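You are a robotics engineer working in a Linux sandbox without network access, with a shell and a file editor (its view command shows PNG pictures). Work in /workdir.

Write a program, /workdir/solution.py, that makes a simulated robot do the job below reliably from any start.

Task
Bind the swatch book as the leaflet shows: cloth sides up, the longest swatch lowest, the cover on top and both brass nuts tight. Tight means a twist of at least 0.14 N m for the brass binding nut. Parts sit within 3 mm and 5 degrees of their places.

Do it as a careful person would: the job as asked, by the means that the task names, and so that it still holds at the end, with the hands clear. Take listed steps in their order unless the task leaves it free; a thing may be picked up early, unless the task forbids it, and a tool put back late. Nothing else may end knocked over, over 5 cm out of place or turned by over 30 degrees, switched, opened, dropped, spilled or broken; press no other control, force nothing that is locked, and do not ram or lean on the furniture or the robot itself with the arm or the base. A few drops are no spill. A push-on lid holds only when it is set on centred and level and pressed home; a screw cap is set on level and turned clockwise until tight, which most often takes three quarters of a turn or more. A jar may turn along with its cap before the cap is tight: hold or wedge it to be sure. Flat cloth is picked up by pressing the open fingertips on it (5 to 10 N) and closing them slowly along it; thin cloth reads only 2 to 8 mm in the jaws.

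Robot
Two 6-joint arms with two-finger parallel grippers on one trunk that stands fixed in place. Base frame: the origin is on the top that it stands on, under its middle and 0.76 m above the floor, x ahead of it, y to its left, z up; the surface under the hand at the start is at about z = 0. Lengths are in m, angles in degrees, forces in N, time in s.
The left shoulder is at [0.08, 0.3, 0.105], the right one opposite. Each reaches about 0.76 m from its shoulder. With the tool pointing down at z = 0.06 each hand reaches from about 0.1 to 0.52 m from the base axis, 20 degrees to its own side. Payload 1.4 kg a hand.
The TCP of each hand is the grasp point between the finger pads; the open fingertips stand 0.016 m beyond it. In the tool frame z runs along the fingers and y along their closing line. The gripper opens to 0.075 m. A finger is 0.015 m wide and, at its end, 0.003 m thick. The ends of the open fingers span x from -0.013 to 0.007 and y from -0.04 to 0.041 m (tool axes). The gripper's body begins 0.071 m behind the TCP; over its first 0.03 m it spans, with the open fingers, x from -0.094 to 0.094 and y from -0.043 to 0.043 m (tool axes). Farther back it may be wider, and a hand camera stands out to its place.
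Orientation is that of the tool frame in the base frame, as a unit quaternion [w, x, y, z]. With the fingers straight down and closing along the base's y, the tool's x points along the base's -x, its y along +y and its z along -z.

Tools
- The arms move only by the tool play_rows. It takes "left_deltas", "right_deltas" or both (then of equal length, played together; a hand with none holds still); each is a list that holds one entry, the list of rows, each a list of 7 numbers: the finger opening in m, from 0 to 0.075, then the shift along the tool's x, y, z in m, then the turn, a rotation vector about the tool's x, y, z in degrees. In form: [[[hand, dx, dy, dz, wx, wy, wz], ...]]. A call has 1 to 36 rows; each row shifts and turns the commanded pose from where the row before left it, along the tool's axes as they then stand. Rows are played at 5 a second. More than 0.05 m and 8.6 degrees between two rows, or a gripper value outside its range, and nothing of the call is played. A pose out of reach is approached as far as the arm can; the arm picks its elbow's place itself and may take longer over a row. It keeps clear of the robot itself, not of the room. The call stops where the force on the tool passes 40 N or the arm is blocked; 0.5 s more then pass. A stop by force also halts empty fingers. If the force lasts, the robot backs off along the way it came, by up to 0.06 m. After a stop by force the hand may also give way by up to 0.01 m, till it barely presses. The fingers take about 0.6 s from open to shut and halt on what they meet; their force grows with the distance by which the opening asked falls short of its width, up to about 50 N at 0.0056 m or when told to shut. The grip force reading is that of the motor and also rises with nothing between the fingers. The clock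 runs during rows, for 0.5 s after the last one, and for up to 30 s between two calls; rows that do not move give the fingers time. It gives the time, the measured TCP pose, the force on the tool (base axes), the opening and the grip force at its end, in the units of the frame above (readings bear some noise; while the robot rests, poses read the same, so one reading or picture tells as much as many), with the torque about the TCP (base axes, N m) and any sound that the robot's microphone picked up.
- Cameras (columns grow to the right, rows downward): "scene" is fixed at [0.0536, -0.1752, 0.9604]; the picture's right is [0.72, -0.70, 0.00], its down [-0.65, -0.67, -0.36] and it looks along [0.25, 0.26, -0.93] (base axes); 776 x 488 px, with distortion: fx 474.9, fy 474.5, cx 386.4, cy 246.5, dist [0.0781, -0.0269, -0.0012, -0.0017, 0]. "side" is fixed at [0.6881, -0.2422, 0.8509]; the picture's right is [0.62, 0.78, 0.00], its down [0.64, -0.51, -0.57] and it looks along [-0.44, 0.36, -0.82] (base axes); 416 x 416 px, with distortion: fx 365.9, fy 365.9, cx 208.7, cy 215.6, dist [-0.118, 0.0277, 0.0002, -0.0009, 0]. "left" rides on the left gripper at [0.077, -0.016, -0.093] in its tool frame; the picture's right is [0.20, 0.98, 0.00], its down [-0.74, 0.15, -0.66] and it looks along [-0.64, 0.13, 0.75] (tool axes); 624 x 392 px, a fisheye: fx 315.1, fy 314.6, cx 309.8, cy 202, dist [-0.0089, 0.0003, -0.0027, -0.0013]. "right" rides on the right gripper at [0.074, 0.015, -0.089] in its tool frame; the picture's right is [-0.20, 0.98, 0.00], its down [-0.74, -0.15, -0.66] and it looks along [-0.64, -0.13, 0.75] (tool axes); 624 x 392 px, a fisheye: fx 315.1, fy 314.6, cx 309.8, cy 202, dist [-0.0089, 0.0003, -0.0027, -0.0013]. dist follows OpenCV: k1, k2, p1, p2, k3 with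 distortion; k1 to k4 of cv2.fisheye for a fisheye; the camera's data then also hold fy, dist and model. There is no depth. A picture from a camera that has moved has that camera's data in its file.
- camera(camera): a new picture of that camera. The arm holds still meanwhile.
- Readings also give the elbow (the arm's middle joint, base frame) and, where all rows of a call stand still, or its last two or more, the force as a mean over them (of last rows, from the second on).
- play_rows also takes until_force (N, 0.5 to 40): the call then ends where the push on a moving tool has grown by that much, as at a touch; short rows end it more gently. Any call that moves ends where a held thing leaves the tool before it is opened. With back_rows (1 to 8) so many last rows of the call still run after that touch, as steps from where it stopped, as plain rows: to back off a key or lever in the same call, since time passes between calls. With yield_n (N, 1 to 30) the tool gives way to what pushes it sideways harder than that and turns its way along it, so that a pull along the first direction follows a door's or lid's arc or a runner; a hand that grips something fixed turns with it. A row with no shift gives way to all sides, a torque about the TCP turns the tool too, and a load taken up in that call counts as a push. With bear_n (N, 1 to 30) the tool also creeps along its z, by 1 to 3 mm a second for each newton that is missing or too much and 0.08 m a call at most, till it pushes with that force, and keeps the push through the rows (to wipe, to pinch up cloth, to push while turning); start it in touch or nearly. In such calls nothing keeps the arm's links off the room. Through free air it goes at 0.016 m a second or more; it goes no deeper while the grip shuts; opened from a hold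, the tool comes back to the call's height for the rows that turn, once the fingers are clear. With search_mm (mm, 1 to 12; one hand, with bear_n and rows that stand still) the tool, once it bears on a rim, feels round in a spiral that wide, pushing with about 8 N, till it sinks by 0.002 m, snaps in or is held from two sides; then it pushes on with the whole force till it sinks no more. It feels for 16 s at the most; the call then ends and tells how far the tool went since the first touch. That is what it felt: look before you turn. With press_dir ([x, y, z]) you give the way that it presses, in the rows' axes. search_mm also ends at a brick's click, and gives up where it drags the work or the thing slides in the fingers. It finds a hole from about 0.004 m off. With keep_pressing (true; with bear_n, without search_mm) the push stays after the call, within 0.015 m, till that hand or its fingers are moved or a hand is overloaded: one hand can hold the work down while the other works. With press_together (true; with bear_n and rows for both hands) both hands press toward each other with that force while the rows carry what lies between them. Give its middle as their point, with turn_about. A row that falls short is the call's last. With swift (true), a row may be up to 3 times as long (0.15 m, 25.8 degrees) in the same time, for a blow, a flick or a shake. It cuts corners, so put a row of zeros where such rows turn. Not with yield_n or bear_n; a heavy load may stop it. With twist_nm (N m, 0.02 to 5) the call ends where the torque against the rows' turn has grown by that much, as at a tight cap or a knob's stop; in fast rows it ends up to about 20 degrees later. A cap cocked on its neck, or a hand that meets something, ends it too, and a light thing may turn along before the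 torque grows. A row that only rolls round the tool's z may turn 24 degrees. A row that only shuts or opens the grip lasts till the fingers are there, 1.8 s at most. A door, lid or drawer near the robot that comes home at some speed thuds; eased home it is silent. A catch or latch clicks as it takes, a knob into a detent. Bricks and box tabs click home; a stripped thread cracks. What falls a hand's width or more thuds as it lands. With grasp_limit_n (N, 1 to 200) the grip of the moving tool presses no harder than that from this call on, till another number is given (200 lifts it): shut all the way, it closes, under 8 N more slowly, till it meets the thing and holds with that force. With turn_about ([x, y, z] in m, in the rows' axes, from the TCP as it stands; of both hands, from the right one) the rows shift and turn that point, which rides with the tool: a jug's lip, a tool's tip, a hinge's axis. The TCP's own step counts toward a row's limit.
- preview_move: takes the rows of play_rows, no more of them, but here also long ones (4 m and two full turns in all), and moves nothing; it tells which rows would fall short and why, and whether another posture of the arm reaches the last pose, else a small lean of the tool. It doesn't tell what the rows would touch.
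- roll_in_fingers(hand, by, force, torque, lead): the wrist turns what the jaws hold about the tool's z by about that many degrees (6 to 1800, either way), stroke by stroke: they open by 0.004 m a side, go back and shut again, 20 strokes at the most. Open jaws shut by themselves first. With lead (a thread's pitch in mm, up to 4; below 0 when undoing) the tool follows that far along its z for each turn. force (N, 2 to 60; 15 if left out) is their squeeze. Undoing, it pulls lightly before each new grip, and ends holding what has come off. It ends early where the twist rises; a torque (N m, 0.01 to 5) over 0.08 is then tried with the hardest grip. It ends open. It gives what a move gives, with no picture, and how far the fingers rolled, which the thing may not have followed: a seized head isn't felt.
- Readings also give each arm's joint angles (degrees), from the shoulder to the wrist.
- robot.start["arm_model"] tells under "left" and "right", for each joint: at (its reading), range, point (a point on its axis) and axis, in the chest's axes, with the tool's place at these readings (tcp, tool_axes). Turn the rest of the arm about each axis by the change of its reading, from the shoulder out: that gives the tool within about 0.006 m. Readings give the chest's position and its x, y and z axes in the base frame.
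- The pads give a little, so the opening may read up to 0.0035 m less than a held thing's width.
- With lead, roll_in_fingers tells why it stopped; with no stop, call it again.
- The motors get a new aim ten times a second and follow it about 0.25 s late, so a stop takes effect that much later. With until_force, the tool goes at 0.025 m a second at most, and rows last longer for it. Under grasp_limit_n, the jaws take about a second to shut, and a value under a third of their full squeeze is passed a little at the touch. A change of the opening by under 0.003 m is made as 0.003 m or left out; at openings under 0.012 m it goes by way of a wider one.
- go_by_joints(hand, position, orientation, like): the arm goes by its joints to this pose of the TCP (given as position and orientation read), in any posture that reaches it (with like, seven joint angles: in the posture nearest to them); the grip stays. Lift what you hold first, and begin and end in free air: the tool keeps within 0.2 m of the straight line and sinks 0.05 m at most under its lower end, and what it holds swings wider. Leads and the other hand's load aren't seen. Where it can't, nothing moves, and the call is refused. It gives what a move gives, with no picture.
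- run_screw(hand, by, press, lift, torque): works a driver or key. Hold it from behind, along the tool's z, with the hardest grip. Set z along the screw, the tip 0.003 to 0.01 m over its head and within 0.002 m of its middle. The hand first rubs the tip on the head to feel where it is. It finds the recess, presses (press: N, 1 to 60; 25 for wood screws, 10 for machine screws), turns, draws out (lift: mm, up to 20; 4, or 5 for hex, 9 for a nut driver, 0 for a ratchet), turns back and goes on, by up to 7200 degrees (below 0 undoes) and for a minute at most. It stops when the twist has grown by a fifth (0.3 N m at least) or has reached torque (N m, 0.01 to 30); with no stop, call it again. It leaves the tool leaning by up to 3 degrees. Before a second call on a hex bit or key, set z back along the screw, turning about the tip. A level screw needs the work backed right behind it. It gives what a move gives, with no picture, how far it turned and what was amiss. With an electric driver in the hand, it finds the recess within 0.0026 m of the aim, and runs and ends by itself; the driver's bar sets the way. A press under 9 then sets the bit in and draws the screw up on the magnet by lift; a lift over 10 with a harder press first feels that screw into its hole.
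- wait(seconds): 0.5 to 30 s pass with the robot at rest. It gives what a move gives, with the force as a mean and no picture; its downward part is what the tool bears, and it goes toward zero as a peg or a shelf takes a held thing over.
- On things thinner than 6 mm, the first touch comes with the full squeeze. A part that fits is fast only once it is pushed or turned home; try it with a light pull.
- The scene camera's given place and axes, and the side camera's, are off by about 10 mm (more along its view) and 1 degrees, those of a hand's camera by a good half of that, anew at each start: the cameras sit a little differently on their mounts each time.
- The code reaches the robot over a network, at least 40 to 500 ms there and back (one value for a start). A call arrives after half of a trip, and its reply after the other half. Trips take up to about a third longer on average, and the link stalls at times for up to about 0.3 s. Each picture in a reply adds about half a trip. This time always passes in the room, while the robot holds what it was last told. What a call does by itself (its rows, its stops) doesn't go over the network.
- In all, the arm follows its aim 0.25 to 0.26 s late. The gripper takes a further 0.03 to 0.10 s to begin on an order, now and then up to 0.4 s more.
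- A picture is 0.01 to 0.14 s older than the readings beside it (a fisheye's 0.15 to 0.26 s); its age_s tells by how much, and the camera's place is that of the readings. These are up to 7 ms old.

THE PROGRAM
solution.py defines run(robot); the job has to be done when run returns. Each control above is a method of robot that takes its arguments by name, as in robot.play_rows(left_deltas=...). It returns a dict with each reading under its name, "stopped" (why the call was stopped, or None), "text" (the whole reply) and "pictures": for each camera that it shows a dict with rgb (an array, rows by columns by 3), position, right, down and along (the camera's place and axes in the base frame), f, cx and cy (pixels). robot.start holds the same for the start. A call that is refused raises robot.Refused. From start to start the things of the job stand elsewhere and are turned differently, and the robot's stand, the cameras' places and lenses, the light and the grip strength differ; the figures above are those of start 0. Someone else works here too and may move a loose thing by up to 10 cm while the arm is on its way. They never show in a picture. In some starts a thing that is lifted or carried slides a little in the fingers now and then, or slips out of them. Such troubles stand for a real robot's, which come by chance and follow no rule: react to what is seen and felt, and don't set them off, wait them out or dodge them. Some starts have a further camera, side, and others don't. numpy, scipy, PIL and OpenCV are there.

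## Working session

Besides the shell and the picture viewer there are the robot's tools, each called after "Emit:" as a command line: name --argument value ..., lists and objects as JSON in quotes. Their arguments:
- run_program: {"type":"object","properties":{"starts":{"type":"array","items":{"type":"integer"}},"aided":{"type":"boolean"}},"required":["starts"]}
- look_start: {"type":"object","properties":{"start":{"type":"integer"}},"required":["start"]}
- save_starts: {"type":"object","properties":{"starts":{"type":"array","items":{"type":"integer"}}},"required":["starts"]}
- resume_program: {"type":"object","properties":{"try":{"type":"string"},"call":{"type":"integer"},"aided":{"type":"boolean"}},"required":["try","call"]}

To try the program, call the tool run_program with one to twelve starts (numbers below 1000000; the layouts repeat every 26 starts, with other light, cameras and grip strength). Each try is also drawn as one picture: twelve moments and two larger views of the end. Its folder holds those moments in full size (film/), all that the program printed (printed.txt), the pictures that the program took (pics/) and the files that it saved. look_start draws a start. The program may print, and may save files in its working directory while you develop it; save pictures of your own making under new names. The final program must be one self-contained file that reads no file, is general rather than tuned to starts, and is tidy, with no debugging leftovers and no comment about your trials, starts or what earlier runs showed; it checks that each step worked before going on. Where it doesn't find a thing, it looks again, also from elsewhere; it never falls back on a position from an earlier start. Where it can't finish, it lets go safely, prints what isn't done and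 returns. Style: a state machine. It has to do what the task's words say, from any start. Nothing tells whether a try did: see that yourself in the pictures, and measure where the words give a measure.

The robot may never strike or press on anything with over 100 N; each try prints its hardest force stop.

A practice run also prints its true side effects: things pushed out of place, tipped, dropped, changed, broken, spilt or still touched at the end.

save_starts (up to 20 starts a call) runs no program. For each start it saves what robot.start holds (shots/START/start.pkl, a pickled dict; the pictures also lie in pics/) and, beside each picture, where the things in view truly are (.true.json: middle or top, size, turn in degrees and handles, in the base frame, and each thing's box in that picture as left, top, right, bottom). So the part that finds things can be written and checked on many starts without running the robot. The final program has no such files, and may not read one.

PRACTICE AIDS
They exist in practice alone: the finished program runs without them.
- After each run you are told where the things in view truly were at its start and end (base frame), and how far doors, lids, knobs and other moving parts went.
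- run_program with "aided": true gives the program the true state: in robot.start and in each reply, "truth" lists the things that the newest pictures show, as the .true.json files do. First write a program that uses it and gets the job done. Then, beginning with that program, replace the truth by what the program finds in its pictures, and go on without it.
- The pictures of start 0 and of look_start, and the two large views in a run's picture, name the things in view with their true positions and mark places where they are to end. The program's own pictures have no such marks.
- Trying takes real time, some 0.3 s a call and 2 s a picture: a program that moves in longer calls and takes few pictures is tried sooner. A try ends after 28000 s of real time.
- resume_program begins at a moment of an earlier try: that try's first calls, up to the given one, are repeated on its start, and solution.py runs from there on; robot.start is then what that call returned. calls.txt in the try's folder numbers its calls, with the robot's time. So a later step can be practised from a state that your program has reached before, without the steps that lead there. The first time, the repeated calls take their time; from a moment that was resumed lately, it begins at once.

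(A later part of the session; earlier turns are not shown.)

Emit:
run_program --starts '[4,12,24,5,9,21,18,0,1,2,25,7]' --aided true

```text
start 4: the program ran to its end; ended at 169 s after 333 calls; force stops 0; side effects: none; picture: runs/015_start4/film.png
truly, at the start (base frame, m): blue canvas swatch middle [0.317, -0.173, 0.015], turned -112.0 degrees; beige canvas swatch middle [0.167, 0.321, 0.015], turned -84.0 degrees; green canvas swatch middle [0.42, 0.348, 0.015], turned -84.0 degrees; yellow canvas swatch middle [0.159, -0.109, 0.015], turned -112.0 degrees; red canvas swatch middle [0.251, 0.33, 0.015], turned -84.0 degrees; grey canvas swatch middle [0.396, -0.204, 0.015], turned -112.0 degrees; teal canvas swatch middle [0.238, -0.141, 0.015], turned -112.0 degrees; orange canvas swatch middle [0.336, 0.339, 0.015], turned -84.0 degrees; swatch book cover middle [0.439, 0.074, 0.015], turned -115.0 degrees; brass binding nut middle [0.379, 0.185, 0.007], turned -84.0 degrees; brass binding nut middle [0.473, -0.015, 0.007], turned -36.0 degrees; rain hood middle [0.36, -0.4, 0.016], turned 0.0 degrees; swatch rest middle [0.293, 0.335, 0.007], turned -84.0 degrees; swatch rest middle [0.277, -0.157, 0.007], turned -112.0 degrees; cracked louver middle [0.23, -0.41, 0.017], turned 0.0 degrees; knurled hood nut middle [0.5, -0.49, 0.012], turned 0.0 degrees
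truly, at the end (base frame, m): blue canvas swatch middle [0.28, 0.062, 0.013], turned -90.0 degrees; beige canvas swatch middle [0.167, 0.321, 0.015], turned -84.0 degrees; green canvas swatch middle [0.42, 0.348, 0.015], turned -84.0 degrees; yellow canvas swatch middle [0.159, -0.109, 0.015], turned -112.0 degrees; red canvas swatch middle [0.251, 0.33, 0.015], turned -84.0 degrees; grey canvas swatch middle [0.396, -0.204, 0.015], turned -112.0 degrees; teal canvas swatch middle [0.238, -0.141, 0.015], turned -112.0 degrees; orange canvas swatch middle [0.336, 0.339, 0.015], turned -84.0 degrees; swatch book cover middle [0.439, 0.074, 0.015], turned -115.0 degrees; brass binding nut middle [0.379, 0.185, 0.007], turned -84.0 degrees; brass binding nut middle [0.473, -0.015, 0.007], turned -36.0 degrees; swatch rest middle [0.293, 0.335, 0.007], turned -84.0 degrees; cracked louver middle [0.23, -0.41, 0.017], turned 0.0 degrees; rain hood middle [0.36, -0.4, 0.016], turned 0.0 degrees; swatch rest middle [0.277, -0.157, 0.007], turned -112.0 degrees; swatch book back middle [0.28, 0.06, 0.031], turned -90.0 degrees
Setback with the swatch of 164 mm: no arm can take it from where it lies
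Setback with the swatch of 164 mm: it is not where it was seen
Setback with the swatch of 164 mm: no arm can take it from where it lies
Setback with the swatch of 164 mm: no arm can take it from where it lies
Setback with the swatch of 164 mm: no arm can take it from where it lies
Setback with the swatch of 164 mm: no arm can take it from where it lies
Not done: the swatch of 164 mm, the swatch of 153 mm, the swatch of 142 mm, the swatch of 131 mm, the swatch of 120 mm, the swatch of 109 mm, the swatch of 98 mm, the cover, the first nut, the second nut

start 12: the program ran to its end; ended at 285 s after 177 calls; force stops 0; side effects: none; picture: runs/015_start12/film.png
truly, at the start (base frame, m): blue canvas swatch middle [0.357, -0.204, 0.015], turned -72.0 degrees; beige canvas swatch middle [0.17, 0.284, 0.015], turned -85.0 degrees; green canvas swatch middle [0.424, 0.308, 0.015], turned -85.0 degrees; yellow canvas swatch middle [0.195, -0.257, 0.015], turned -72.0 degrees; red canvas swatch middle [0.254, 0.292, 0.015], turned -85.0 degrees; grey canvas swatch middle [0.438, -0.178, 0.015], turned -72.0 degrees; teal canvas swatch middle [0.276, -0.231, 0.015], turned -72.0 degrees; orange canvas swatch middle [0.339, 0.3, 0.015], turned -85.0 degrees; swatch book cover middle [0.422, -0.015, 0.015], turned -73.0 degrees; brass binding nut middle [0.419, 0.177, 0.007], turned 111.0 degrees; brass binding nut middle [0.169, 0.009, 0.007], turned -117.0 degrees; swatch rest middle [0.296, 0.296, 0.007], turned -85.0 degrees; rain hood middle [0.36, -0.4, 0.016], turned 0.0 degrees; swatch rest middle [0.316, -0.218, 0.007], turned -72.0 degrees; cracked louver middle [0.23, -0.41, 0.017], turned 0.0 degrees; knurled hood nut middle [0.5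, -0.49, 0.012], turned 0.0 degrees
truly, at the end (base frame, m): blue canvas swatch middle [0.281, 0.063, 0.013], turned -90.0 degrees; beige canvas swatch middle [0.282, 0.068, 0.017], turned -90.0 degrees; green canvas swatch middle [0.281, 0.073, 0.021], turned -90.0 degrees; yellow canvas swatch middle [0.233, 0.114, 0.014], turned -90.0 degrees; red canvas swatch middle [0.254, 0.292, 0.015], turned -85.0 degrees; grey canvas swatch middle [0.438, -0.178, 0.015], turned -72.0 degrees; teal canvas swatch middle [0.276, -0.231, 0.015], turned -72.0 degrees; orange canvas swatch middle [0.339, 0.3, 0.015], turned -85.0 degrees; swatch book cover middle [0.422, -0.015, 0.015], turned -73.0 degrees; brass binding nut middle [0.419, 0.177, 0.007], turned 111.0 degrees; brass binding nut middle [0.169, 0.009, 0.007], turned -117.0 degrees; swatch rest middle [0.296, 0.296, 0.007], turned -85.0 degrees; cracked louver middle [0.23, -0.41, 0.017], turned 0.0 degrees; swatch rest middle [0.316, -0.218, 0.007], turned -72.0 degrees; rain hood middle [0.36, -0.4, 0.016], turned 0.0 degrees; swatch book back middle [0.281, 0.06, 0.031], turned -90.0 degrees
Setback with the swatch of 142 mm: the right arm was stopped on its way: None
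Setback with the swatch of 142 mm: the right arm was stopped on its way: None
Setback with the swatch of 142 mm: the right arm was stopped on its way: None
Setback with the swatch of 142 mm: the right arm was stopped on its way: None
Setback with the swatch of 142 mm: the right arm was stopped on its way: None
Setback with the swatch of 142 mm: the right arm was stopped on its way: None
Not done: the swatch of 142 mm, the swatch of 131 mm, the swatch of 120 mm, the swatch of 109 mm, the swatch of 98 mm, the cover, the first nut, the second nut
While letting go: the right arm was stopped on its way: None

start 24: the program ran to its end; ended at 81 s after 43 calls; force stops 0; side effects: none; picture: runs/015_start24/film.png
truly, at the start (base frame, m): blue canvas swatch middle [0.263, -0.118, 0.015], turned -91.0 degrees; beige canvas swatch middle [0.167, 0.343, 0.015], turned -78.0 degrees; green canvas swatch middle [0.416, 0.398, 0.015], turned -78.0 degrees; yellow canvas swatch middle [0.094, -0.114, 0.015], turned -91.0 degrees; red canvas swatch middle [0.25, 0.361, 0.015], turned -78.0 degrees; grey canvas swatch middle [0.348, -0.119, 0.015], turned -91.0 degrees; teal canvas swatch middle [0.178, -0.116, 0.015], turned -91.0 degrees; orange canvas swatch middle [0.333, 0.379, 0.015], turned -78.0 degrees; swatch book cover middle [0.407, 0.207, 0.015], turned -108.0 degrees; brass binding nut middle [0.439, -0.056, 0.007], turned -46.0 degrees; brass binding nut middle [0.342, 0.007, 0.007], turned 141.0 degrees; rain hood middle [0.36, -0.3, 0.016], turned 0.0 degrees; swatch rest middle [0.407, 0.207, 0.007], turned -108.0 degrees; cover pole middle [0.38, -0.45, 0.099], turned 0.0 degrees; knurled hood nut middle [0.5, -0.39, 0.012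], turned 0.0 degrees; swatch rest middle [0.291, 0.37, 0.007], turned -78.0 degrees
truly, at the end (base frame, m): blue canvas swatch middle [0.157, 0.089, 0.002], turned -90.0 degrees; beige canvas swatch middle [0.167, 0.343, 0.015], turned -78.0 degrees; green canvas swatch middle [0.416, 0.398, 0.015], turned -78.0 degrees; yellow canvas swatch middle [0.094, -0.114, 0.015], turned -91.0 degrees; red canvas swatch middle [0.25, 0.361, 0.015], turned -78.0 degrees; grey canvas swatch middle [0.348, -0.119, 0.015], turned -91.0 degrees; teal canvas swatch middle [0.178, -0.116, 0.015], turned -91.0 degrees; orange canvas swatch middle [0.333, 0.379, 0.015], turned -78.0 degrees; swatch book cover middle [0.407, 0.207, 0.015], turned -108.0 degrees; brass binding nut middle [0.439, -0.056, 0.007], turned -46.0 degrees; brass binding nut middle [0.342, 0.007, 0.007], turned 141.0 degrees; cracked louver middle [0.23, -0.31, 0.017], turned 0.0 degrees; swatch rest middle [0.291, 0.37, 0.007], turned -78.0 degrees; rain hood middle [0.36, -0.3, 0.016], turned 0.0 degrees; swatch book back middle [0.28, 0.16, 0.031], turned -90.0 degrees; cover pole middle [0.38, -0.45, 0.099], turned 0.0 degrees
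Setback with the swatch of 175 mm: the left arm was stopped: None
Setback with the swatch of 175 mm: the left arm was stopped: None
Setback with the swatch of 175 mm: the left arm was stopped: None
Setback with the swatch of 175 mm: the left arm was stopped: None
Setback with the swatch of 175 mm: the left arm was stopped: None
Setback with the swatch of 175 mm: the left arm was stopped: None
Not done: the swatch of 175 mm, the swatch of 164 mm, the swatch of 153 mm, the swatch of 142 mm, the swatch of 131 mm, the swatch of 120 mm, the swatch of 109 mm, the swatch of 98 mm, the cover, the first nut, the second nut
While letting go: the left arm was stopped: None

start 5: the program ran to its end; ended at 322 s after 406 calls; force stops 0; side effects: none; picture: runs/015_start5/film.png
truly, at the start (base frame, m): blue canvas swatch middle [0.355, -0.158, 0.015], turned -77.0 degrees; beige canvas swatch middle [0.19, 0.303, 0.015], turned -96.0 degrees; green canvas swatch middle [0.444, 0.275, 0.015], turned -96.0 degrees; yellow canvas swatch middle [0.189, -0.197, 0.015], turned -77.0 degrees; red canvas swatch middle [0.275, 0.293, 0.015], turned -96.0 degrees; grey canvas swatch middle [0.437, -0.138, 0.015], turned -77.0 degrees; teal canvas swatch middle [0.272, -0.178, 0.015], turned -77.0 degrees; orange canvas swatch middle [0.359, 0.284, 0.015], turned -96.0 degrees; swatch book cover middle [0.412, 0.073, 0.015], turned -90.0 degrees; brass binding nut middle [0.198, 0.132, 0.007], turned 95.0 degrees; brass binding nut middle [0.395, 0.151, 0.007], turned -84.0 degrees; swatch rest middle [0.316, 0.289, 0.007], turned -96.0 degrees; rain hood middle [0.36, -0.4, 0.016], turned 0.0 degrees; swatch rest middle [0.313, -0.168, 0.007], turned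 -77.0 degrees; cracked louver middle [0.23, -0.41, 0.017], turned 0.0 degrees; knurled hood nut middle [0.5, -0.49, 0.012], turned 0.0 degrees
truly, at the end (base frame, m): blue canvas swatch middle [0.281, 0.062, 0.013], turned -90.0 degrees; beige canvas swatch middle [0.19, 0.303, 0.015], turned -96.0 degrees; green canvas swatch middle [0.444, 0.275, 0.015], turned -96.0 degrees; yellow canvas swatch middle [0.189, -0.197, 0.015], turned -77.0 degrees; red canvas swatch middle [0.275, 0.293, 0.015], turned -96.0 degrees; grey canvas swatch middle [0.437, -0.138, 0.015], turned -77.0 degrees; teal canvas swatch middle [0.272, -0.178, 0.015], turned -77.0 degrees; orange canvas swatch middle [0.359, 0.284, 0.015], turned -96.0 degrees; swatch book cover middle [0.412, 0.073, 0.015], turned -90.0 degrees; brass binding nut middle [0.198, 0.132, 0.007], turned 95.0 degrees; brass binding nut middle [0.395, 0.151, 0.007], turned -84.0 degrees; swatch rest middle [0.316, 0.289, 0.007], turned -96.0 degrees; cracked louver middle [0.23, -0.41, 0.017], turned 0.0 degrees; rain hood middle [0.36, -0.4, 0.016], turned 0.0 degrees; swatch rest middle [0.313, -0.168, 0.007], turned -77.0 degrees; swatch book back middle [0.281, 0.06, 0.031], turned -90.0 degrees
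Setback with the swatch of 175 mm: the right arm was stopped on its way: None
Setback with the swatch of 164 mm: no arm can take it from where it lies
Setback with the swatch of 164 mm: it is not where it was seen
Setback with the swatch of 164 mm: no arm can take it from where it lies
Setback with the swatch of 164 mm: no arm can take it from where it lies
Setback with the swatch of 164 mm: no arm can take it from where it lies
Setback with the swatch of 164 mm: no arm can take it from where it lies
Not done: the swatch of 164 mm, the swatch of 153 mm, the swatch of 142 mm, the swatch of 131 mm, the swatch of 120 mm, the swatch of 109 mm, the swatch of 98 mm, the cover, the first nut, the second nut

start 9: the program ran to its end; ended at 208 s after 127 calls; force stops 0; side effects: none; picture: runs/015_start9/film.png
truly, at the start (base frame, m): blue canvas swatch middle [0.351, -0.155, 0.015], turned -67.0 degrees; beige canvas swatch middle [0.184, 0.321, 0.015], turned -100.0 degrees; green canvas swatch middle [0.436, 0.278, 0.015], turned -100.0 degrees; yellow canvas swatch middle [0.195, -0.222, 0.015], turned -67.0 degrees; red canvas swatch middle [0.268, 0.307, 0.015], turned -100.0 degrees; grey canvas swatch middle [0.429, -0.121, 0.015], turned -67.0 degrees; teal canvas swatch middle [0.273, -0.189, 0.015], turned -67.0 degrees; orange canvas swatch middle [0.352, 0.292, 0.015], turned -100.0 degrees; swatch book cover middle [0.416, 0.088, 0.015], turned -80.0 degrees; brass binding nut middle [0.538, 0.357, 0.007], turned -94.0 degrees; brass binding nut middle [0.382, 0.165, 0.007], turned 130.0 degrees; swatch rest middle [0.309, 0.3, 0.007], turned -100.0 degrees; rain hood middle [0.36, -0.4, 0.016], turned 0.0 degrees; swatch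 rest middle [0.311, -0.172, 0.007], turned -67.0 degrees; cracked louver middle [0.23, -0.41, 0.017], turned 0.0 degrees; swatch rest middle [0.416, 0.088, 0.007], turned -80.0 degrees
truly, at the end (base frame, m): blue canvas swatch middle [0.281, 0.063, 0.013], turned -90.0 degrees; beige canvas swatch middle [0.161, 0.058, 0.002], turned -90.0 degrees; green canvas swatch middle [0.436, 0.278, 0.015], turned -100.0 degrees; yellow canvas swatch middle [0.195, -0.222, 0.015], turned -67.0 degrees; red canvas swatch middle [0.268, 0.307, 0.015], turned -100.0 degrees; grey canvas swatch middle [0.429, -0.121, 0.015], turned -67.0 degrees; teal canvas swatch middle [0.273, -0.189, 0.015], turned -67.0 degrees; orange canvas swatch middle [0.352, 0.292, 0.015], turned -100.0 degrees; swatch book cover middle [0.416, 0.088, 0.015], turned -80.0 degrees; brass binding nut middle [0.538, 0.357, 0.007], turned -94.0 degrees; brass binding nut middle [0.382, 0.165, 0.007], turned 130.0 degrees; swatch rest middle [0.309, 0.3, 0.007], turned -100.0 degrees; cracked louver middle [0.23, -0.41, 0.017], turned 0.0 degrees; rain hood middle [0.36, -0.4, 0.016], turned 0.0 degrees; swatch rest middle [0.311, -0.172, 0.007], turned -67.0 degrees; swatch book back middle [0.281, 0.061, 0.031], turned -90.0 degrees
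Setback with the swatch of 164 mm: the right arm was stopped: None
Setback with the swatch of 164 mm: the right arm was stopped: None
Setback with the swatch of 164 mm: the right arm was stopped: None
Setback with the swatch of 164 mm: the right arm was stopped: None
Setback with the swatch of 164 mm: the right arm was stopped: None
Setback with the swatch of 164 mm: the right arm was stopped: None
Not done: the swatch of 164 mm, the swatch of 153 mm, the swatch of 142 mm, the swatch of 131 mm, the swatch of 120 mm, the swatch of 109 mm, the swatch of 98 mm, the cover, the first nut, the second nut
While letting go: the right arm was stopped: None

start 21: the program ran to its end; ended at 786 s after 485 calls; force stops 0; side effects: none; picture: runs/015_start21/film.png
truly, at the start (base frame, m): blue canvas swatch middle [0.386, -0.177, 0.015], turned -78.0 degrees; beige canvas swatch middle [0.176, 0.284, 0.015], turned -76.0 degrees; green canvas swatch middle [0.423, 0.347, 0.015], turned -76.0 degrees; yellow canvas swatch middle [0.22, -0.212, 0.015], turned -78.0 degrees; red canvas swatch middle [0.259, 0.305, 0.015], turned -76.0 degrees; grey canvas swatch middle [0.469, -0.16, 0.015], turned -78.0 degrees; teal canvas swatch middle [0.303, -0.194, 0.015], turned -78.0 degrees; orange canvas swatch middle [0.341, 0.326, 0.015], turned -76.0 degrees; swatch book cover middle [0.421, 0.043, 0.015], turned -94.0 degrees; brass binding nut middle [0.333, 0.194, 0.007], turned -88.0 degrees; brass binding nut middle [0.177, 0.007, 0.007], turned 50.0 degrees; swatch rest middle [0.299, 0.315, 0.007], turned -76.0 degrees; rain hood middle [0.36, -0.4, 0.016], turned 0.0 degrees; swatch rest middle [0.344, -0.186, 0.007], turned -78.0 degrees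; cracked louver middle [0.23, -0.41, 0.017], turned 0.0 degrees; knurled hood nut middle [0.5, -0.49, 0.012], turned 0.0 degrees
truly, at the end (base frame, m): blue canvas swatch middle [0.279, 0.062, 0.013], turned -91.0 degrees; beige canvas swatch middle [0.279, 0.068, 0.017], turned -92.0 degrees; green canvas swatch middle [0.279, 0.073, 0.021], turned -92.0 degrees; yellow canvas swatch middle [0.28, 0.078, 0.025], turned -90.0 degrees; red canvas swatch middle [0.279, 0.084, 0.029], turned -92.0 degrees; grey canvas swatch middle [0.28, 0.09, 0.033], turned -90.0 degrees; teal canvas swatch middle [0.281, 0.095, 0.037], turned -90.0 degrees; orange canvas swatch middle [0.28, 0.1, 0.041], turned -91.0 degrees; swatch book cover middle [0.28, 0.106, 0.045], turned -91.0 degrees; brass binding nut middle [0.281, 0.137, 0.054], turned -87.0 degrees; brass binding nut middle [0.28, 0.089, 0.054], turned 159.0 degrees; swatch rest middle [0.299, 0.315, 0.007], turned -76.0 degrees; cracked louver middle [0.23, -0.41, 0.017], turned 0.0 degrees; rain hood middle [0.36, -0.4, 0.016], turned 0.0 degrees; swatch rest middle [0.344, -0.186, 0.007], turned -78.0 degrees; swatch book back middle [0.28, 0.06, 0.031], turned -91.0 degrees

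start 18: the program ran to its end; ended at 902 s after 445 calls; force stops 0; side effects: pole vent leaflet was pushed out of place; picture: runs/015_start18/film.png
truly, at the start (base frame, m): blue canvas swatch middle [0.301, -0.103, 0.015], turned -105.0 degrees; beige canvas swatch middle [0.166, 0.386, 0.015], turned -91.0 degrees; green canvas swatch middle [0.421, 0.383, 0.015], turned -91.0 degrees; yellow canvas swatch middle [0.137, -0.06, 0.015], turned -105.0 degrees; red canvas swatch middle [0.251, 0.385, 0.015], turned -91.0 degrees; grey canvas swatch middle [0.383, -0.124, 0.015], turned -105.0 degrees; teal canvas swatch middle [0.219, -0.082, 0.015], turned -105.0 degrees; orange canvas swatch middle [0.336, 0.384, 0.015], turned -91.0 degrees; swatch book cover middle [0.427, 0.204, 0.015], turned -89.0 degrees; brass binding nut middle [0.184, 0.208, 0.007], turned 9.0 degrees; brass binding nut middle [0.483, -0.15, 0.007], turned 104.0 degrees; rain hood middle [0.36, -0.3, 0.016], turned 0.0 degrees; swatch rest middle [0.427, 0.204, 0.007], turned -89.0 degrees; swatch rest middle [0.293, 0.385, 0.007], turned -91.0 degrees; cover pole middle [0.38, -0.45, 0.099], turned 0.0 degrees; knurled hood nut middle [0.5, -0.39, 0.012], turned 0.0 degrees
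truly, at the end (base frame, m): blue canvas swatch middle [0.28, 0.162, 0.013], turned -91.0 degrees; beige canvas swatch middle [0.279, 0.168, 0.017], turned -91.0 degrees; green canvas swatch middle [0.281, 0.174, 0.021], turned -90.0 degrees; yellow canvas swatch middle [0.281, 0.179, 0.025], turned -91.0 degrees; red canvas swatch middle [0.28, 0.184, 0.029], turned -91.0 degrees; grey canvas swatch middle [0.281, 0.189, 0.033], turned -90.0 degrees; teal canvas swatch middle [0.28, 0.195, 0.037], turned -91.0 degrees; orange canvas swatch middle [0.281, 0.2, 0.041], turned -90.0 degrees; swatch book cover middle [0.28, 0.206, 0.045], turned -91.0 degrees; brass binding nut middle [0.281, 0.236, 0.054], turned 2.0 degrees; brass binding nut middle [0.28, 0.188, 0.054], turned 36.0 degrees; cracked louver middle [0.23, -0.31, 0.017], turned 0.0 degrees; rain hood middle [0.36, -0.3, 0.016], turned 0.0 degrees; swatch rest middle [0.293, 0.385, 0.007], turned -91.0 degrees; swatch book back middle [0.28, 0.159, 0.031], turned -91.0 degrees; scrap tray middle [0.215, -0.46, 0.014], turned 0.0 degrees
Setback with the cover: it is not where it was seen
Setback with the first nut: it is not where it was seen
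Setback with the second nut: it is not where it was seen
Setback with the second nut: it is not where it was seen

start 0: the program ran to its end; ended at 960 s after 495 calls; force stops 0; side effects: none; picture: runs/015_start0/film.png
truly, at the start (base frame, m): blue canvas swatch middle [0.349, -0.154, 0.015], turned -84.0 degrees; beige canvas swatch middle [0.205, 0.372, 0.015], turned -112.0 degrees; green canvas swatch middle [0.442, 0.278, 0.015], turned -112.0 degrees; yellow canvas swatch middle [0.18, -0.172, 0.015], turned -84.0 degrees; red canvas swatch middle [0.284, 0.341, 0.015], turned -112.0 degrees; grey canvas swatch middle [0.433, -0.145, 0.015], turned -84.0 degrees; teal canvas swatch middle [0.264, -0.163, 0.015], turned -84.0 degrees; orange canvas swatch middle [0.363, 0.31, 0.015], turned -112.0 degrees; swatch book cover middle [0.443, 0.063, 0.015], turned -102.0 degrees; brass binding nut middle [0.37, 0.063, 0.007], turned -168.0 degrees; brass binding nut middle [0.2, 0.138, 0.007], turned -106.0 degrees; swatch rest middle [0.323, 0.325, 0.007], turned -112.0 degrees; rain hood middle [0.36, -0.4, 0.016], turned 0.0 degrees; swatch rest middle [0.306, -0.158, 0.007], turned -84.0 degrees; cracked louver middle [0.23, -0.41, 0.017], turned 0.0 degrees; knurled hood nut middle [0.5, -0.49, 0.012], turned 0.0 degrees
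truly, at the end (base frame, m): blue canvas swatch middle [0.28, 0.062, 0.013], turned -91.0 degrees; beige canvas swatch middle [0.28, 0.067, 0.017], turned -91.0 degrees; green canvas swatch middle [0.279, 0.073, 0.021], turned -91.0 degrees; yellow canvas swatch middle [0.279, 0.079, 0.025], turned -91.0 degrees; red canvas swatch middle [0.281, 0.084, 0.029], turned -90.0 degrees; grey canvas swatch middle [0.28, 0.089, 0.033], turned -91.0 degrees; teal canvas swatch middle [0.281, 0.096, 0.037], turned -90.0 degrees; orange canvas swatch middle [0.28, 0.1, 0.041], turned -91.0 degrees; swatch book cover middle [0.28, 0.105, 0.045], turned -91.0 degrees; brass binding nut middle [0.28, 0.089, 0.054], turned 106.0 degrees; brass binding nut middle [0.281, 0.137, 0.054], turned 107.0 degrees; cracked louver middle [0.23, -0.41, 0.017], turned 0.0 degrees; swatch rest middle [0.323, 0.325, 0.007], turned -112.0 degrees; rain hood middle [0.36, -0.4, 0.016], turned 0.0 degrees; swatch rest middle [0.306, -0.158, 0.007], turned -84.0 degrees; swatch book back middle [0.28, 0.06, 0.031], turned -91.0 degrees
Setback with the swatch of 120 mm: the right arm was stopped on its way: None
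Setback with the second nut: it does not go onto the posts
Setback with the second nut: it has slid too far in the fingers

start 1: the program ran to its end; ended at 669 s after 395 calls; force stops 0; side effects: none; picture: runs/015_start1/film.png
truly, at the start (base frame, m): blue canvas swatch middle [0.323, -0.097, 0.015], turned -74.0 degrees; beige canvas swatch middle [0.229, 0.398, 0.015], turned -89.0 degrees; green canvas swatch middle [0.484, 0.403, 0.015], turned -89.0 degrees; yellow canvas swatch middle [0.16, -0.145, 0.015], turned -74.0 degrees; red canvas swatch middle [0.314, 0.4, 0.015], turned -89.0 degrees; grey canvas swatch middle [0.404, -0.074, 0.015], turned -74.0 degrees; teal canvas swatch middle [0.241, -0.121, 0.015], turned -74.0 degrees; orange canvas swatch middle [0.399, 0.401, 0.015], turned -89.0 degrees; swatch book cover middle [0.437, 0.179, 0.015], turned -91.0 degrees; brass binding nut middle [0.17, 0.215, 0.007], turned -154.0 degrees; brass binding nut middle [0.361, 0.279, 0.007], turned -11.0 degrees; rain hood middle [0.36, -0.3, 0.016], turned 0.0 degrees; swatch rest middle [0.356, 0.401, 0.007], turned -89.0 degrees; swatch rest middle [0.437, 0.179, 0.007], turned -91.0 degrees; cover pole middle [0.38, -0.45, 0.099], turned 0.0 degrees; knurled hood nut middle [0.5, -0.39, 0.012], turned 0.0 degrees
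truly, at the end (base frame, m): blue canvas swatch middle [0.28, 0.162, 0.013], turned -90.0 degrees; beige canvas swatch middle [0.28, 0.168, 0.017], turned -90.0 degrees; green canvas swatch middle [0.28, 0.173, 0.021], turned -91.0 degrees; yellow canvas swatch middle [0.28, 0.179, 0.025], turned -90.0 degrees; red canvas swatch middle [0.28, 0.185, 0.029], turned -90.0 degrees; grey canvas swatch middle [0.28, 0.19, 0.033], turned -91.0 degrees; teal canvas swatch middle [0.28, 0.196, 0.037], turned -90.0 degrees; orange canvas swatch middle [0.28, 0.202, 0.041], turned -90.0 degrees; swatch book cover middle [0.28, 0.206, 0.045], turned -90.0 degrees; brass binding nut middle [0.17, 0.215, 0.007], turned -154.0 degrees; brass binding nut middle [0.281, 0.237, 0.054], turned 28.0 degrees; cracked louver middle [0.23, -0.31, 0.017], turned 0.0 degrees; rain hood middle [0.36, -0.3, 0.016], turned 0.0 degrees; swatch book back middle [0.281, 0.16, 0.031], turned -90.0 degrees; swatch rest middle [0.356, 0.401, 0.007], turned -89.0 degrees; cover pole middle [0.38, -0.45, 0.099], turned 0.0 degrees
Setback with the swatch of 142 mm: the left arm was stopped on its way: None
Setback with the cover: it is not in the fingers as it should be
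Setback with the second nut: it is not where it was seen
Setback with the second nut: it is not where it was seen
Setback with the second nut: it is not where it was seen
Setback with the second nut: it is not where it was seen
Setback with the second nut: it is not where it was seen
Setback with the second nut: it is not where it was seen
Not done: the second nut

start 2: the program ran to its end; ended at 591 s after 329 calls; force stops 0; side effects: none; picture: runs/015_start2/film.png
truly, at the start (base frame, m): blue canvas swatch middle [0.314, -0.108, 0.015], turned -87.0 degrees; beige canvas swatch middle [0.172, 0.369, 0.015], turned -89.0 degrees; green canvas swatch middle [0.427, 0.373, 0.015], turned -89.0 degrees; yellow canvas swatch middle [0.144, -0.115, 0.015], turned -87.0 degrees; red canvas swatch middle [0.257, 0.37, 0.015], turned -89.0 degrees; grey canvas swatch middle [0.399, -0.104, 0.015], turned -87.0 degrees; teal canvas swatch middle [0.229, -0.112, 0.015], turned -87.0 degrees; orange canvas swatch middle [0.342, 0.371, 0.015], turned -89.0 degrees; swatch book cover middle [0.436, 0.123, 0.015], turned -106.0 degrees; brass binding nut middle [0.441, -0.012, 0.007], turned 2.0 degrees; brass binding nut middle [0.415, 0.205, 0.007], turned -3.0 degrees; rain hood middle [0.36, -0.3, 0.016], turned 0.0 degrees; swatch rest middle [0.299, 0.371, 0.007], turned -89.0 degrees; cover pole middle [0.38, -0.45, 0.099], turned 0.0 degrees; knurled hood nut middle [0.5, -0.39, 0.012], turned 0.0 degrees; cracked louver middle [0.23, -0.31, 0.017], turned 0.0 degrees
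truly, at the end (base frame, m): blue canvas swatch middle [0.28, 0.162, 0.013], turned -91.0 degrees; beige canvas swatch middle [0.279, 0.168, 0.017], turned -91.0 degrees; green canvas swatch middle [0.281, 0.173, 0.021], turned -90.0 degrees; yellow canvas swatch middle [0.28, 0.179, 0.025], turned -90.0 degrees; red canvas swatch middle [0.28, 0.184, 0.029], turned -90.0 degrees; grey canvas swatch middle [0.28, 0.19, 0.033], turned -90.0 degrees; teal canvas swatch middle [0.28, 0.195, 0.037], turned -90.0 degrees; orange canvas swatch middle [0.28, 0.201, 0.041], turned -90.0 degrees; swatch book cover middle [0.279, 0.205, 0.045], turned -90.0 degrees; brass binding nut middle [0.28, 0.188, 0.054], turned -9.0 degrees; brass binding nut middle [0.28, 0.236, 0.054], turned -18.0 degrees; cracked louver middle [0.23, -0.31, 0.017], turned 0.0 degrees; swatch rest middle [0.299, 0.371, 0.007], turned -89.0 degrees; rain hood middle [0.36, -0.3, 0.016], turned 0.0 degrees; swatch book back middle [0.28, 0.159, 0.031], turned -90.0 degrees; cover pole middle [0.38, -0.45, 0.099], turned 0.0 degrees

start 25: the program ran to its end; ended at 712 s after 397 calls; force stops 0; side effects: none; picture: runs/015_start25/film.png
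truly, at the start (base frame, m): blue canvas swatch middle [0.36, -0.219, 0.015], turned -91.0 degrees; beige canvas swatch middle [0.209, 0.238, 0.015], turned -70.0 degrees; green canvas swatch middle [0.448, 0.326, 0.015], turned -70.0 degrees; yellow canvas swatch middle [0.19, -0.218, 0.015], turned -91.0 degrees; red canvas swatch middle [0.288, 0.268, 0.015], turned -70.0 degrees; grey canvas swatch middle [0.445, -0.22, 0.015], turned -91.0 degrees; teal canvas swatch middle [0.275, -0.218, 0.015], turned -91.0 degrees; orange canvas swatch middle [0.368, 0.297, 0.015], turned -70.0 degrees; swatch book cover middle [0.393, -0.035, 0.015], turned -94.0 degrees; brass binding nut middle [0.391, 0.158, 0.007], turned 124.0 degrees; brass binding nut middle [0.36, 0.087, 0.007], turned 88.0 degrees; swatch rest middle [0.328, 0.282, 0.007], turned -70.0 degrees; swatch rest middle [0.317, -0.219, 0.007], turned -91.0 degrees; swatch rest middle [0.393, -0.035, 0.007], turned -94.0 degrees; rain hood middle [0.36, -0.45, 0.016], turned 0.0 degrees; swatch book back middle [0.28, 0.01, 0.031], turned -90.0 degrees
truly, at the end (base frame, m): blue canvas swatch middle [0.28, 0.013, 0.013], turned -89.0 degrees; beige canvas swatch middle [0.279, 0.018, 0.017], turned -90.0 degrees; green canvas swatch middle [0.28, 0.024, 0.021], turned -89.0 degrees; yellow canvas swatch middle [0.279, 0.029, 0.025], turned -89.0 degrees; red canvas swatch middle [0.28, 0.035, 0.029], turned -89.0 degrees; grey canvas swatch middle [0.279, 0.041, 0.033], turned -89.0 degrees; teal canvas swatch middle [0.28, 0.046, 0.037], turned -89.0 degrees; orange canvas swatch middle [0.279, 0.052, 0.041], turned -89.0 degrees; swatch book cover middle [0.279, 0.057, 0.045], turned -89.0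 degrees; brass binding nut middle [0.28, 0.039, 0.054], turned 78.0 degrees; brass binding nut middle [0.279, 0.087, 0.054], turned 107.0 degrees; swatch rest middle [0.328, 0.282, 0.007], turned -70.0 degrees; swatch rest middle [0.317, -0.219, 0.007], turned -91.0 degrees; cracked louver middle [0.23, -0.46, 0.017], turned 0.0 degrees; rain hood middle [0.36, -0.45, 0.016], turned 0.0 degrees; swatch book back middle [0.28, 0.01, 0.031], turned -89.0 degrees
Setback with the swatch of 142 mm: it has slid too far in the fingers
Setback with the first nut: it is no longer under the hand
Setback with the second nut: it is not where it was seen

start 7: the program ran to its end; ended at 658 s after 359 calls; force stops 0; side effects: none; picture: runs/015_start7/film.png
truly, at the start (base frame, m): blue canvas swatch middle [0.338, -0.075, 0.015], turned -78.0 degrees; beige canvas swatch middle [0.163, 0.465, 0.015], turned -110.0 degrees; green canvas swatch middle [0.403, 0.378, 0.015], turned -110.0 degrees; yellow canvas swatch middle [0.171, -0.109, 0.015], turned -78.0 degrees; red canvas swatch middle [0.243, 0.436, 0.015], turned -110.0 degrees; grey canvas swatch middle [0.421, -0.058, 0.015], turned -78.0 degrees; teal canvas swatch middle [0.255, -0.092, 0.015], turned -78.0 degrees; orange canvas swatch middle [0.323, 0.407, 0.015], turned -110.0 degrees; swatch book cover middle [0.404, 0.22, 0.015], turned -118.0 degrees; brass binding nut middle [0.148, 0.183, 0.007], turned 33.0 degrees; brass binding nut middle [0.169, 0.059, 0.007], turned -137.0 degrees; rain hood middle [0.36, -0.3, 0.016], turned 0.0 degrees; swatch rest middle [0.404, 0.22, 0.007], turned -118.0 degrees; cover pole middle [0.38, -0.45, 0.099], turned 0.0 degrees;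 knurled hood nut middle [0.5, -0.39, 0.012], turned 0.0 degrees; cracked louver middle [0.23, -0.31, 0.017], turned 0.0 degrees
truly, at the end (base frame, m): blue canvas swatch middle [0.28, 0.162, 0.013], turned -91.0 degrees; beige canvas swatch middle [0.281, 0.167, 0.017], turned -90.0 degrees; green canvas swatch middle [0.28, 0.172, 0.021], turned -91.0 degrees; yellow canvas swatch middle [0.28, 0.178, 0.025], turned -91.0 degrees; red canvas swatch middle [0.281, 0.183, 0.029], turned -90.0 degrees; grey canvas swatch middle [0.28, 0.188, 0.033], turned -91.0 degrees; teal canvas swatch middle [0.28, 0.194, 0.037], turned -90.0 degrees; orange canvas swatch middle [0.28, 0.199, 0.041], turned -90.0 degrees; swatch book cover middle [0.28, 0.205, 0.045], turned -90.0 degrees; brass binding nut middle [0.28, 0.236, 0.054], turned 158.0 degrees; brass binding nut middle [0.28, 0.188, 0.054], turned 22.0 degrees; cracked louver middle [0.23, -0.31, 0.017], turned 0.0 degrees; rain hood middle [0.36, -0.3, 0.016], turned 0.0 degrees; swatch rest middle [0.282, 0.421, 0.007], turned -110.0 degrees; swatch book back middle [0.28, 0.159, 0.031], turned -90.0 degrees; cover pole middle [0.38, -0.45, 0.099], turned 0.0 degrees
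Setback with the first nut: it is not where it was seen
```

```bash
cd /workdir; for s in 24 9 12; do echo "== $s"; grep -n -B12 -A6 -m1 'SETBACK' runs/015_start$s/log.txt | cut -c1-260; done; for s in 5 0 1; do echo "== $s"; grep -n -B3 -A1 -m1 'SETBACK the .* arm was' runs/015_start$s/log.txt | cut -c1-330; done
```

```text
== 24
6-    seen 86@(398,214,15,-107)
7-    seen 98@(320,390,13,-78) 164@(147,384,19,-78) 131@(233,386,15,-78)
8-    seen 153@(395,436,13,-76) 109@(185,351,2,102)
9-  43.7 #19 choose [0] left
10-    plan left (254.5 -71.3 17.0 yaw -91.5 tilt 0.0 0.0) S 8 
11-  43.7 #19 approach [0] left
12-    seen 142@(84,-87,22,-91) 175@(253,-74,20,-91)
13-    measure (251.8 -125.4 15.1 yaw -91.2 tilt 0.0 0.0) spine:18/18 near:50/50 far:50/50 hole 0:18/20 hole 1:17/20 end:14/14 TRUE(263 -118 15 yaw -91 tilt 0)
14-    plan left (252.9 -74.9 17.1 yaw -91.2 tilt 0.0 0.0) S 8 
15-  49.8 #21 grasp [0] left
16-    measure (250.1 -125.4 15.0 yaw -91.2 tilt 0.0 0.0) spine:0/0 near:41/42 far:43/46 hole 0:0/0 hole 1:18/20 end:12/14 TRUE(263 -118 15 yaw -91 tilt 0)
17-    ! 26 play_rows {} left hand out of reach, approached as far as the arm can: row 6 (row 6: the arm would meet the other arm; short by 0.01 m and 0.0 degrees)
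18:  SETBACK the left arm was stopped: None
19-  57.7 #26 recover [0] left
20-    ! 27 play_rows {} left hand out of reach, approached as far as the arm can: row 1 (row 1: the arm would meet the other arm; short by 0.004 m and 0.0 degrees)
21-  SETBACK the left arm was stopped: None
22-  58.5 #27 recover [0] left
23-    ! 28 play_rows {} left hand out of reach, approached as far as the arm can: row 1 (row 1: the arm would meet the other arm; short by 0.004 m and 0.0 degrees)
24-  SETBACK the left arm was stopped: None
== 9
47-    held  [-1.7 0.1 0.2 | -0.7 0.7 -0.0] at [-256.9 -91.4 71.1 | -0.9 0.5 -9.1] spine:0/0 near:35/35 far:19/23 hole 0:17/20 hole 1:18/20 end:3/3 op 54.1 TRUE(183 323 89 yaw -100 tilt 0)
48-    held  [-1.7 0.1 0.5 | -1.0 0.9 -0.0] at [-84.1 -110.1 61.4 | -0.1 0.2 -29.2] spine:0/0 near:35/35 far:22/23 hole 0:15/20 hole 1:17/20 end:3/3 op 54.1 TRUE(149 158 78 yaw -120 tilt 1)
49-    seen 163@(171,200,4,-120) 88@(414,98,12,-80)
50- 166.5 #100 choose [1] left
51-    plan right (171.4 199.9 3.9 yaw -119.8 tilt 0.9 0.3) R 8 
52- 166.5 #102 approach [1] left
53-    seen 163@(177,200,7,-120)
54-    measure (155.2 159.5 3.1 yaw -119.9 tilt 0.0 0.0) spine:18/18 near:47/47 far:47/47 hole 0:8/20 hole 1:15/20 end:13/14 TRUE(151 159 2 yaw -120 tilt 0)
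55-    plan right (177.6 198.5 5.1 yaw -119.9 tilt 0.0 0.0) R 8 
56- 176.1 #105 grasp [1] right
57-    measure (157.2 159.5 1.8 yaw -120.2 tilt 0.0 0.0) spine:18/18 near:45/45 far:47/47 hole 0:20/20 hole 1:20/20 end:7/7 TRUE(151 159 2 yaw -120 tilt 0)
58-    ! 110 play_rows {} right hand out of reach, approached as far as the arm can: row 6 (row 6: the arm would meet the other arm; short by 0.012 m and 2.0 degrees)
59:  SETBACK the right arm was stopped: None
60- 184.7 #110 recover [1] right
61-    ! 111 play_rows {} right hand out of reach, approached as far as the arm can: row 1 (row 1: the arm would meet the other arm; short by 0.003 m and 0.0 degrees)
62-  SETBACK the right arm was stopped: None
63- 185.4 #111 recover [1] right
64-    ! 112 play_rows {} right hand out of reach, approached as far as the arm can: row 1 (row 1: the arm would meet the other arm; short by 0.005 m and 0.0 degrees)
65-  SETBACK the right arm was stopped: None
== 12
85-    DONE the swatch of 153 mm
86- 225.4 #138 choose [3] left
87-    plan right (179.1 -229.2 15.3 yaw -71.8 tilt 0.1 0.4) R 8 
88- 225.4 #139 approach [3] left
89-    seen 142@(178,-223,16,-72) 118@(418,-162,21,-73)
90-    measure (189.4 -256.5 15.0 yaw -72.1 tilt 0.0 0.0) spine:18/18 near:41/41 far:41/41 hole 0:18/20 hole 1:16/20 end:9/14 TRUE(195 -257 15 yaw -72 tilt 0)
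91-    plan right (178.9 -224.2 17.0 yaw -72.1 tilt 0.0 0.0) R 8 
92- 236.4 #143 grasp [3] right
93-    measure (188.5 -254.9 15.0 yaw -72.2 tilt 0.0 0.0) spine:18/18 near:41/41 far:41/41 hole 0:15/20 hole 1:19/20 end:11/14 TRUE(195 -257 15 yaw -72 tilt 0)
94- 247.0 #148 line_up [3] right
95-    held  [-0.7 0.2 1.3 | 0.3 -0.1 -0.3] at [338.2 -94.8 63.5 | 0.2 -0.1 17.8] spine:18/18 near:25/25 far:31/31 hole 0:16/20 hole 1:20/20 end:14/14 op 54.6 TRUE(197 -256 89 yaw -72 tilt 0)
96-    ! 150 play_rows {} right hand out of reach, approached as far as the arm can: row 16 (row 16: the arm would meet the other arm; short by 0.013 m and 1.0 degrees)
97:  SETBACK the right arm was stopped on its way: None
98- 251.9 #150 recover [3] right
99- 253.2 #151 set_down [3] right
100-    held  [-0.6 0.3 1.4 | 0.3 -0.2 -0.3] at [-35.1 -43.2 69.8 | -0.2 -0.5 0.5] spine:18/18 near:25/25 far:31/31 hole 0:15/20 hole 1:20/20 end:14/14 op 54.6 TRUE(239 115 95 yaw -90 tilt 0)
101-    ! 154 play_rows {} right hand out of reach, approached as far as the arm can: row 1 (row 1: the arm would meet the other arm; short by 0.013 m and 0.0 degrees)
102-  SETBACK the right arm was stopped on its way: None
103- 256.2 #154 recover [3] right
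== 5
18-  71.7 #33 line_up [0] right
19-    held  [-1.3 0.2 0.7 | -0.2 -0.3 -0.1] at [223.9 62.1 74.6 | -0.6 -0.4 13.3] spine:18/18 near:30/30 far:40/40 hole 0:16/20 hole 1:13/20 end:0/0 op 54.4 TRUE(354 -158 88 yaw -77 tilt 0)
20-    ! 35 play_rows {} right hand out of reach, approached as far as the arm can: row 13 (row 13: the arm would meet the other arm; short by 0.004 m and 0.0 degrees)
21:  SETBACK the right arm was stopped on its way: None
22-  75.7 #35 recover [0] right
== 0
138- 319.9 #165 line_up [5] right
139-    held  [-1.9 0.1 -0.8 | -0.2 -0.3 -0.0] at [233.6 149.4 51.2 | -1.1 -0.4 6.1] spine:14/18 near:16/16 far:25/25 hole 0:14/20 hole 1:8/20 end:12/14 op 54.7 TRUE(431 -145 86 yaw -84 tilt 1)
140-    ! 167 play_rows {} right hand out of reach, approached as far as the arm can: row 14 (row 14: the arm would meet the other arm; short by 0.01 m and 0.0 degrees)
141:  SETBACK the right arm was stopped on its way: None
142- 323.8 #167 recover [5] right
== 1
83- 164.5 #92 line_up [3] left
84-    held  [0.8 0.1 3.0 | -0.8 0.1 -0.1] at [325.8 -127.6 66.2 | -0.7 0.1 16.6] spine:13/14 near:17/17 far:31/31 hole 0:18/20 hole 1:20/20 end:14/14 op 54.4 TRUE(159 -146 90 yaw -74 tilt 0)
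85-    ! 94 play_rows {} left hand out of reach, approached as far as the arm can: row 1 (row 1: the arm would meet the other arm; short by 0.021 m and 1.0 degrees)
86:  SETBACK the left arm was stopped on its way: None
87- 165.9 #94 recover [3] left
```

```bash
cd /workdir && cat runs/015_start*/log.txt | grep '    !' | cut -c1-330 | sed 's/! [0-9]* //' | sed 's/[0-9.]\+/N/g' | sort | uniq -c | sort -rn | head -30
```

```text
     20     play_rows {'grasp_limit_n': N, 'twist_nm': N} stopped in row N (left hand): the torque grew by the amount asked; the commanded pose is now the measured one
     16     play_rows {} right hand out of reach, approached as far as the arm can: row N (row N: the arm would meet the other arm; short by N m and N degrees)
      8     play_rows {} left hand out of reach, approached as far as the arm can: row N (row N: the arm would meet the other arm; short by N m and N degrees)
      3     play_rows {} the right forearm leant on something, up to N N
```

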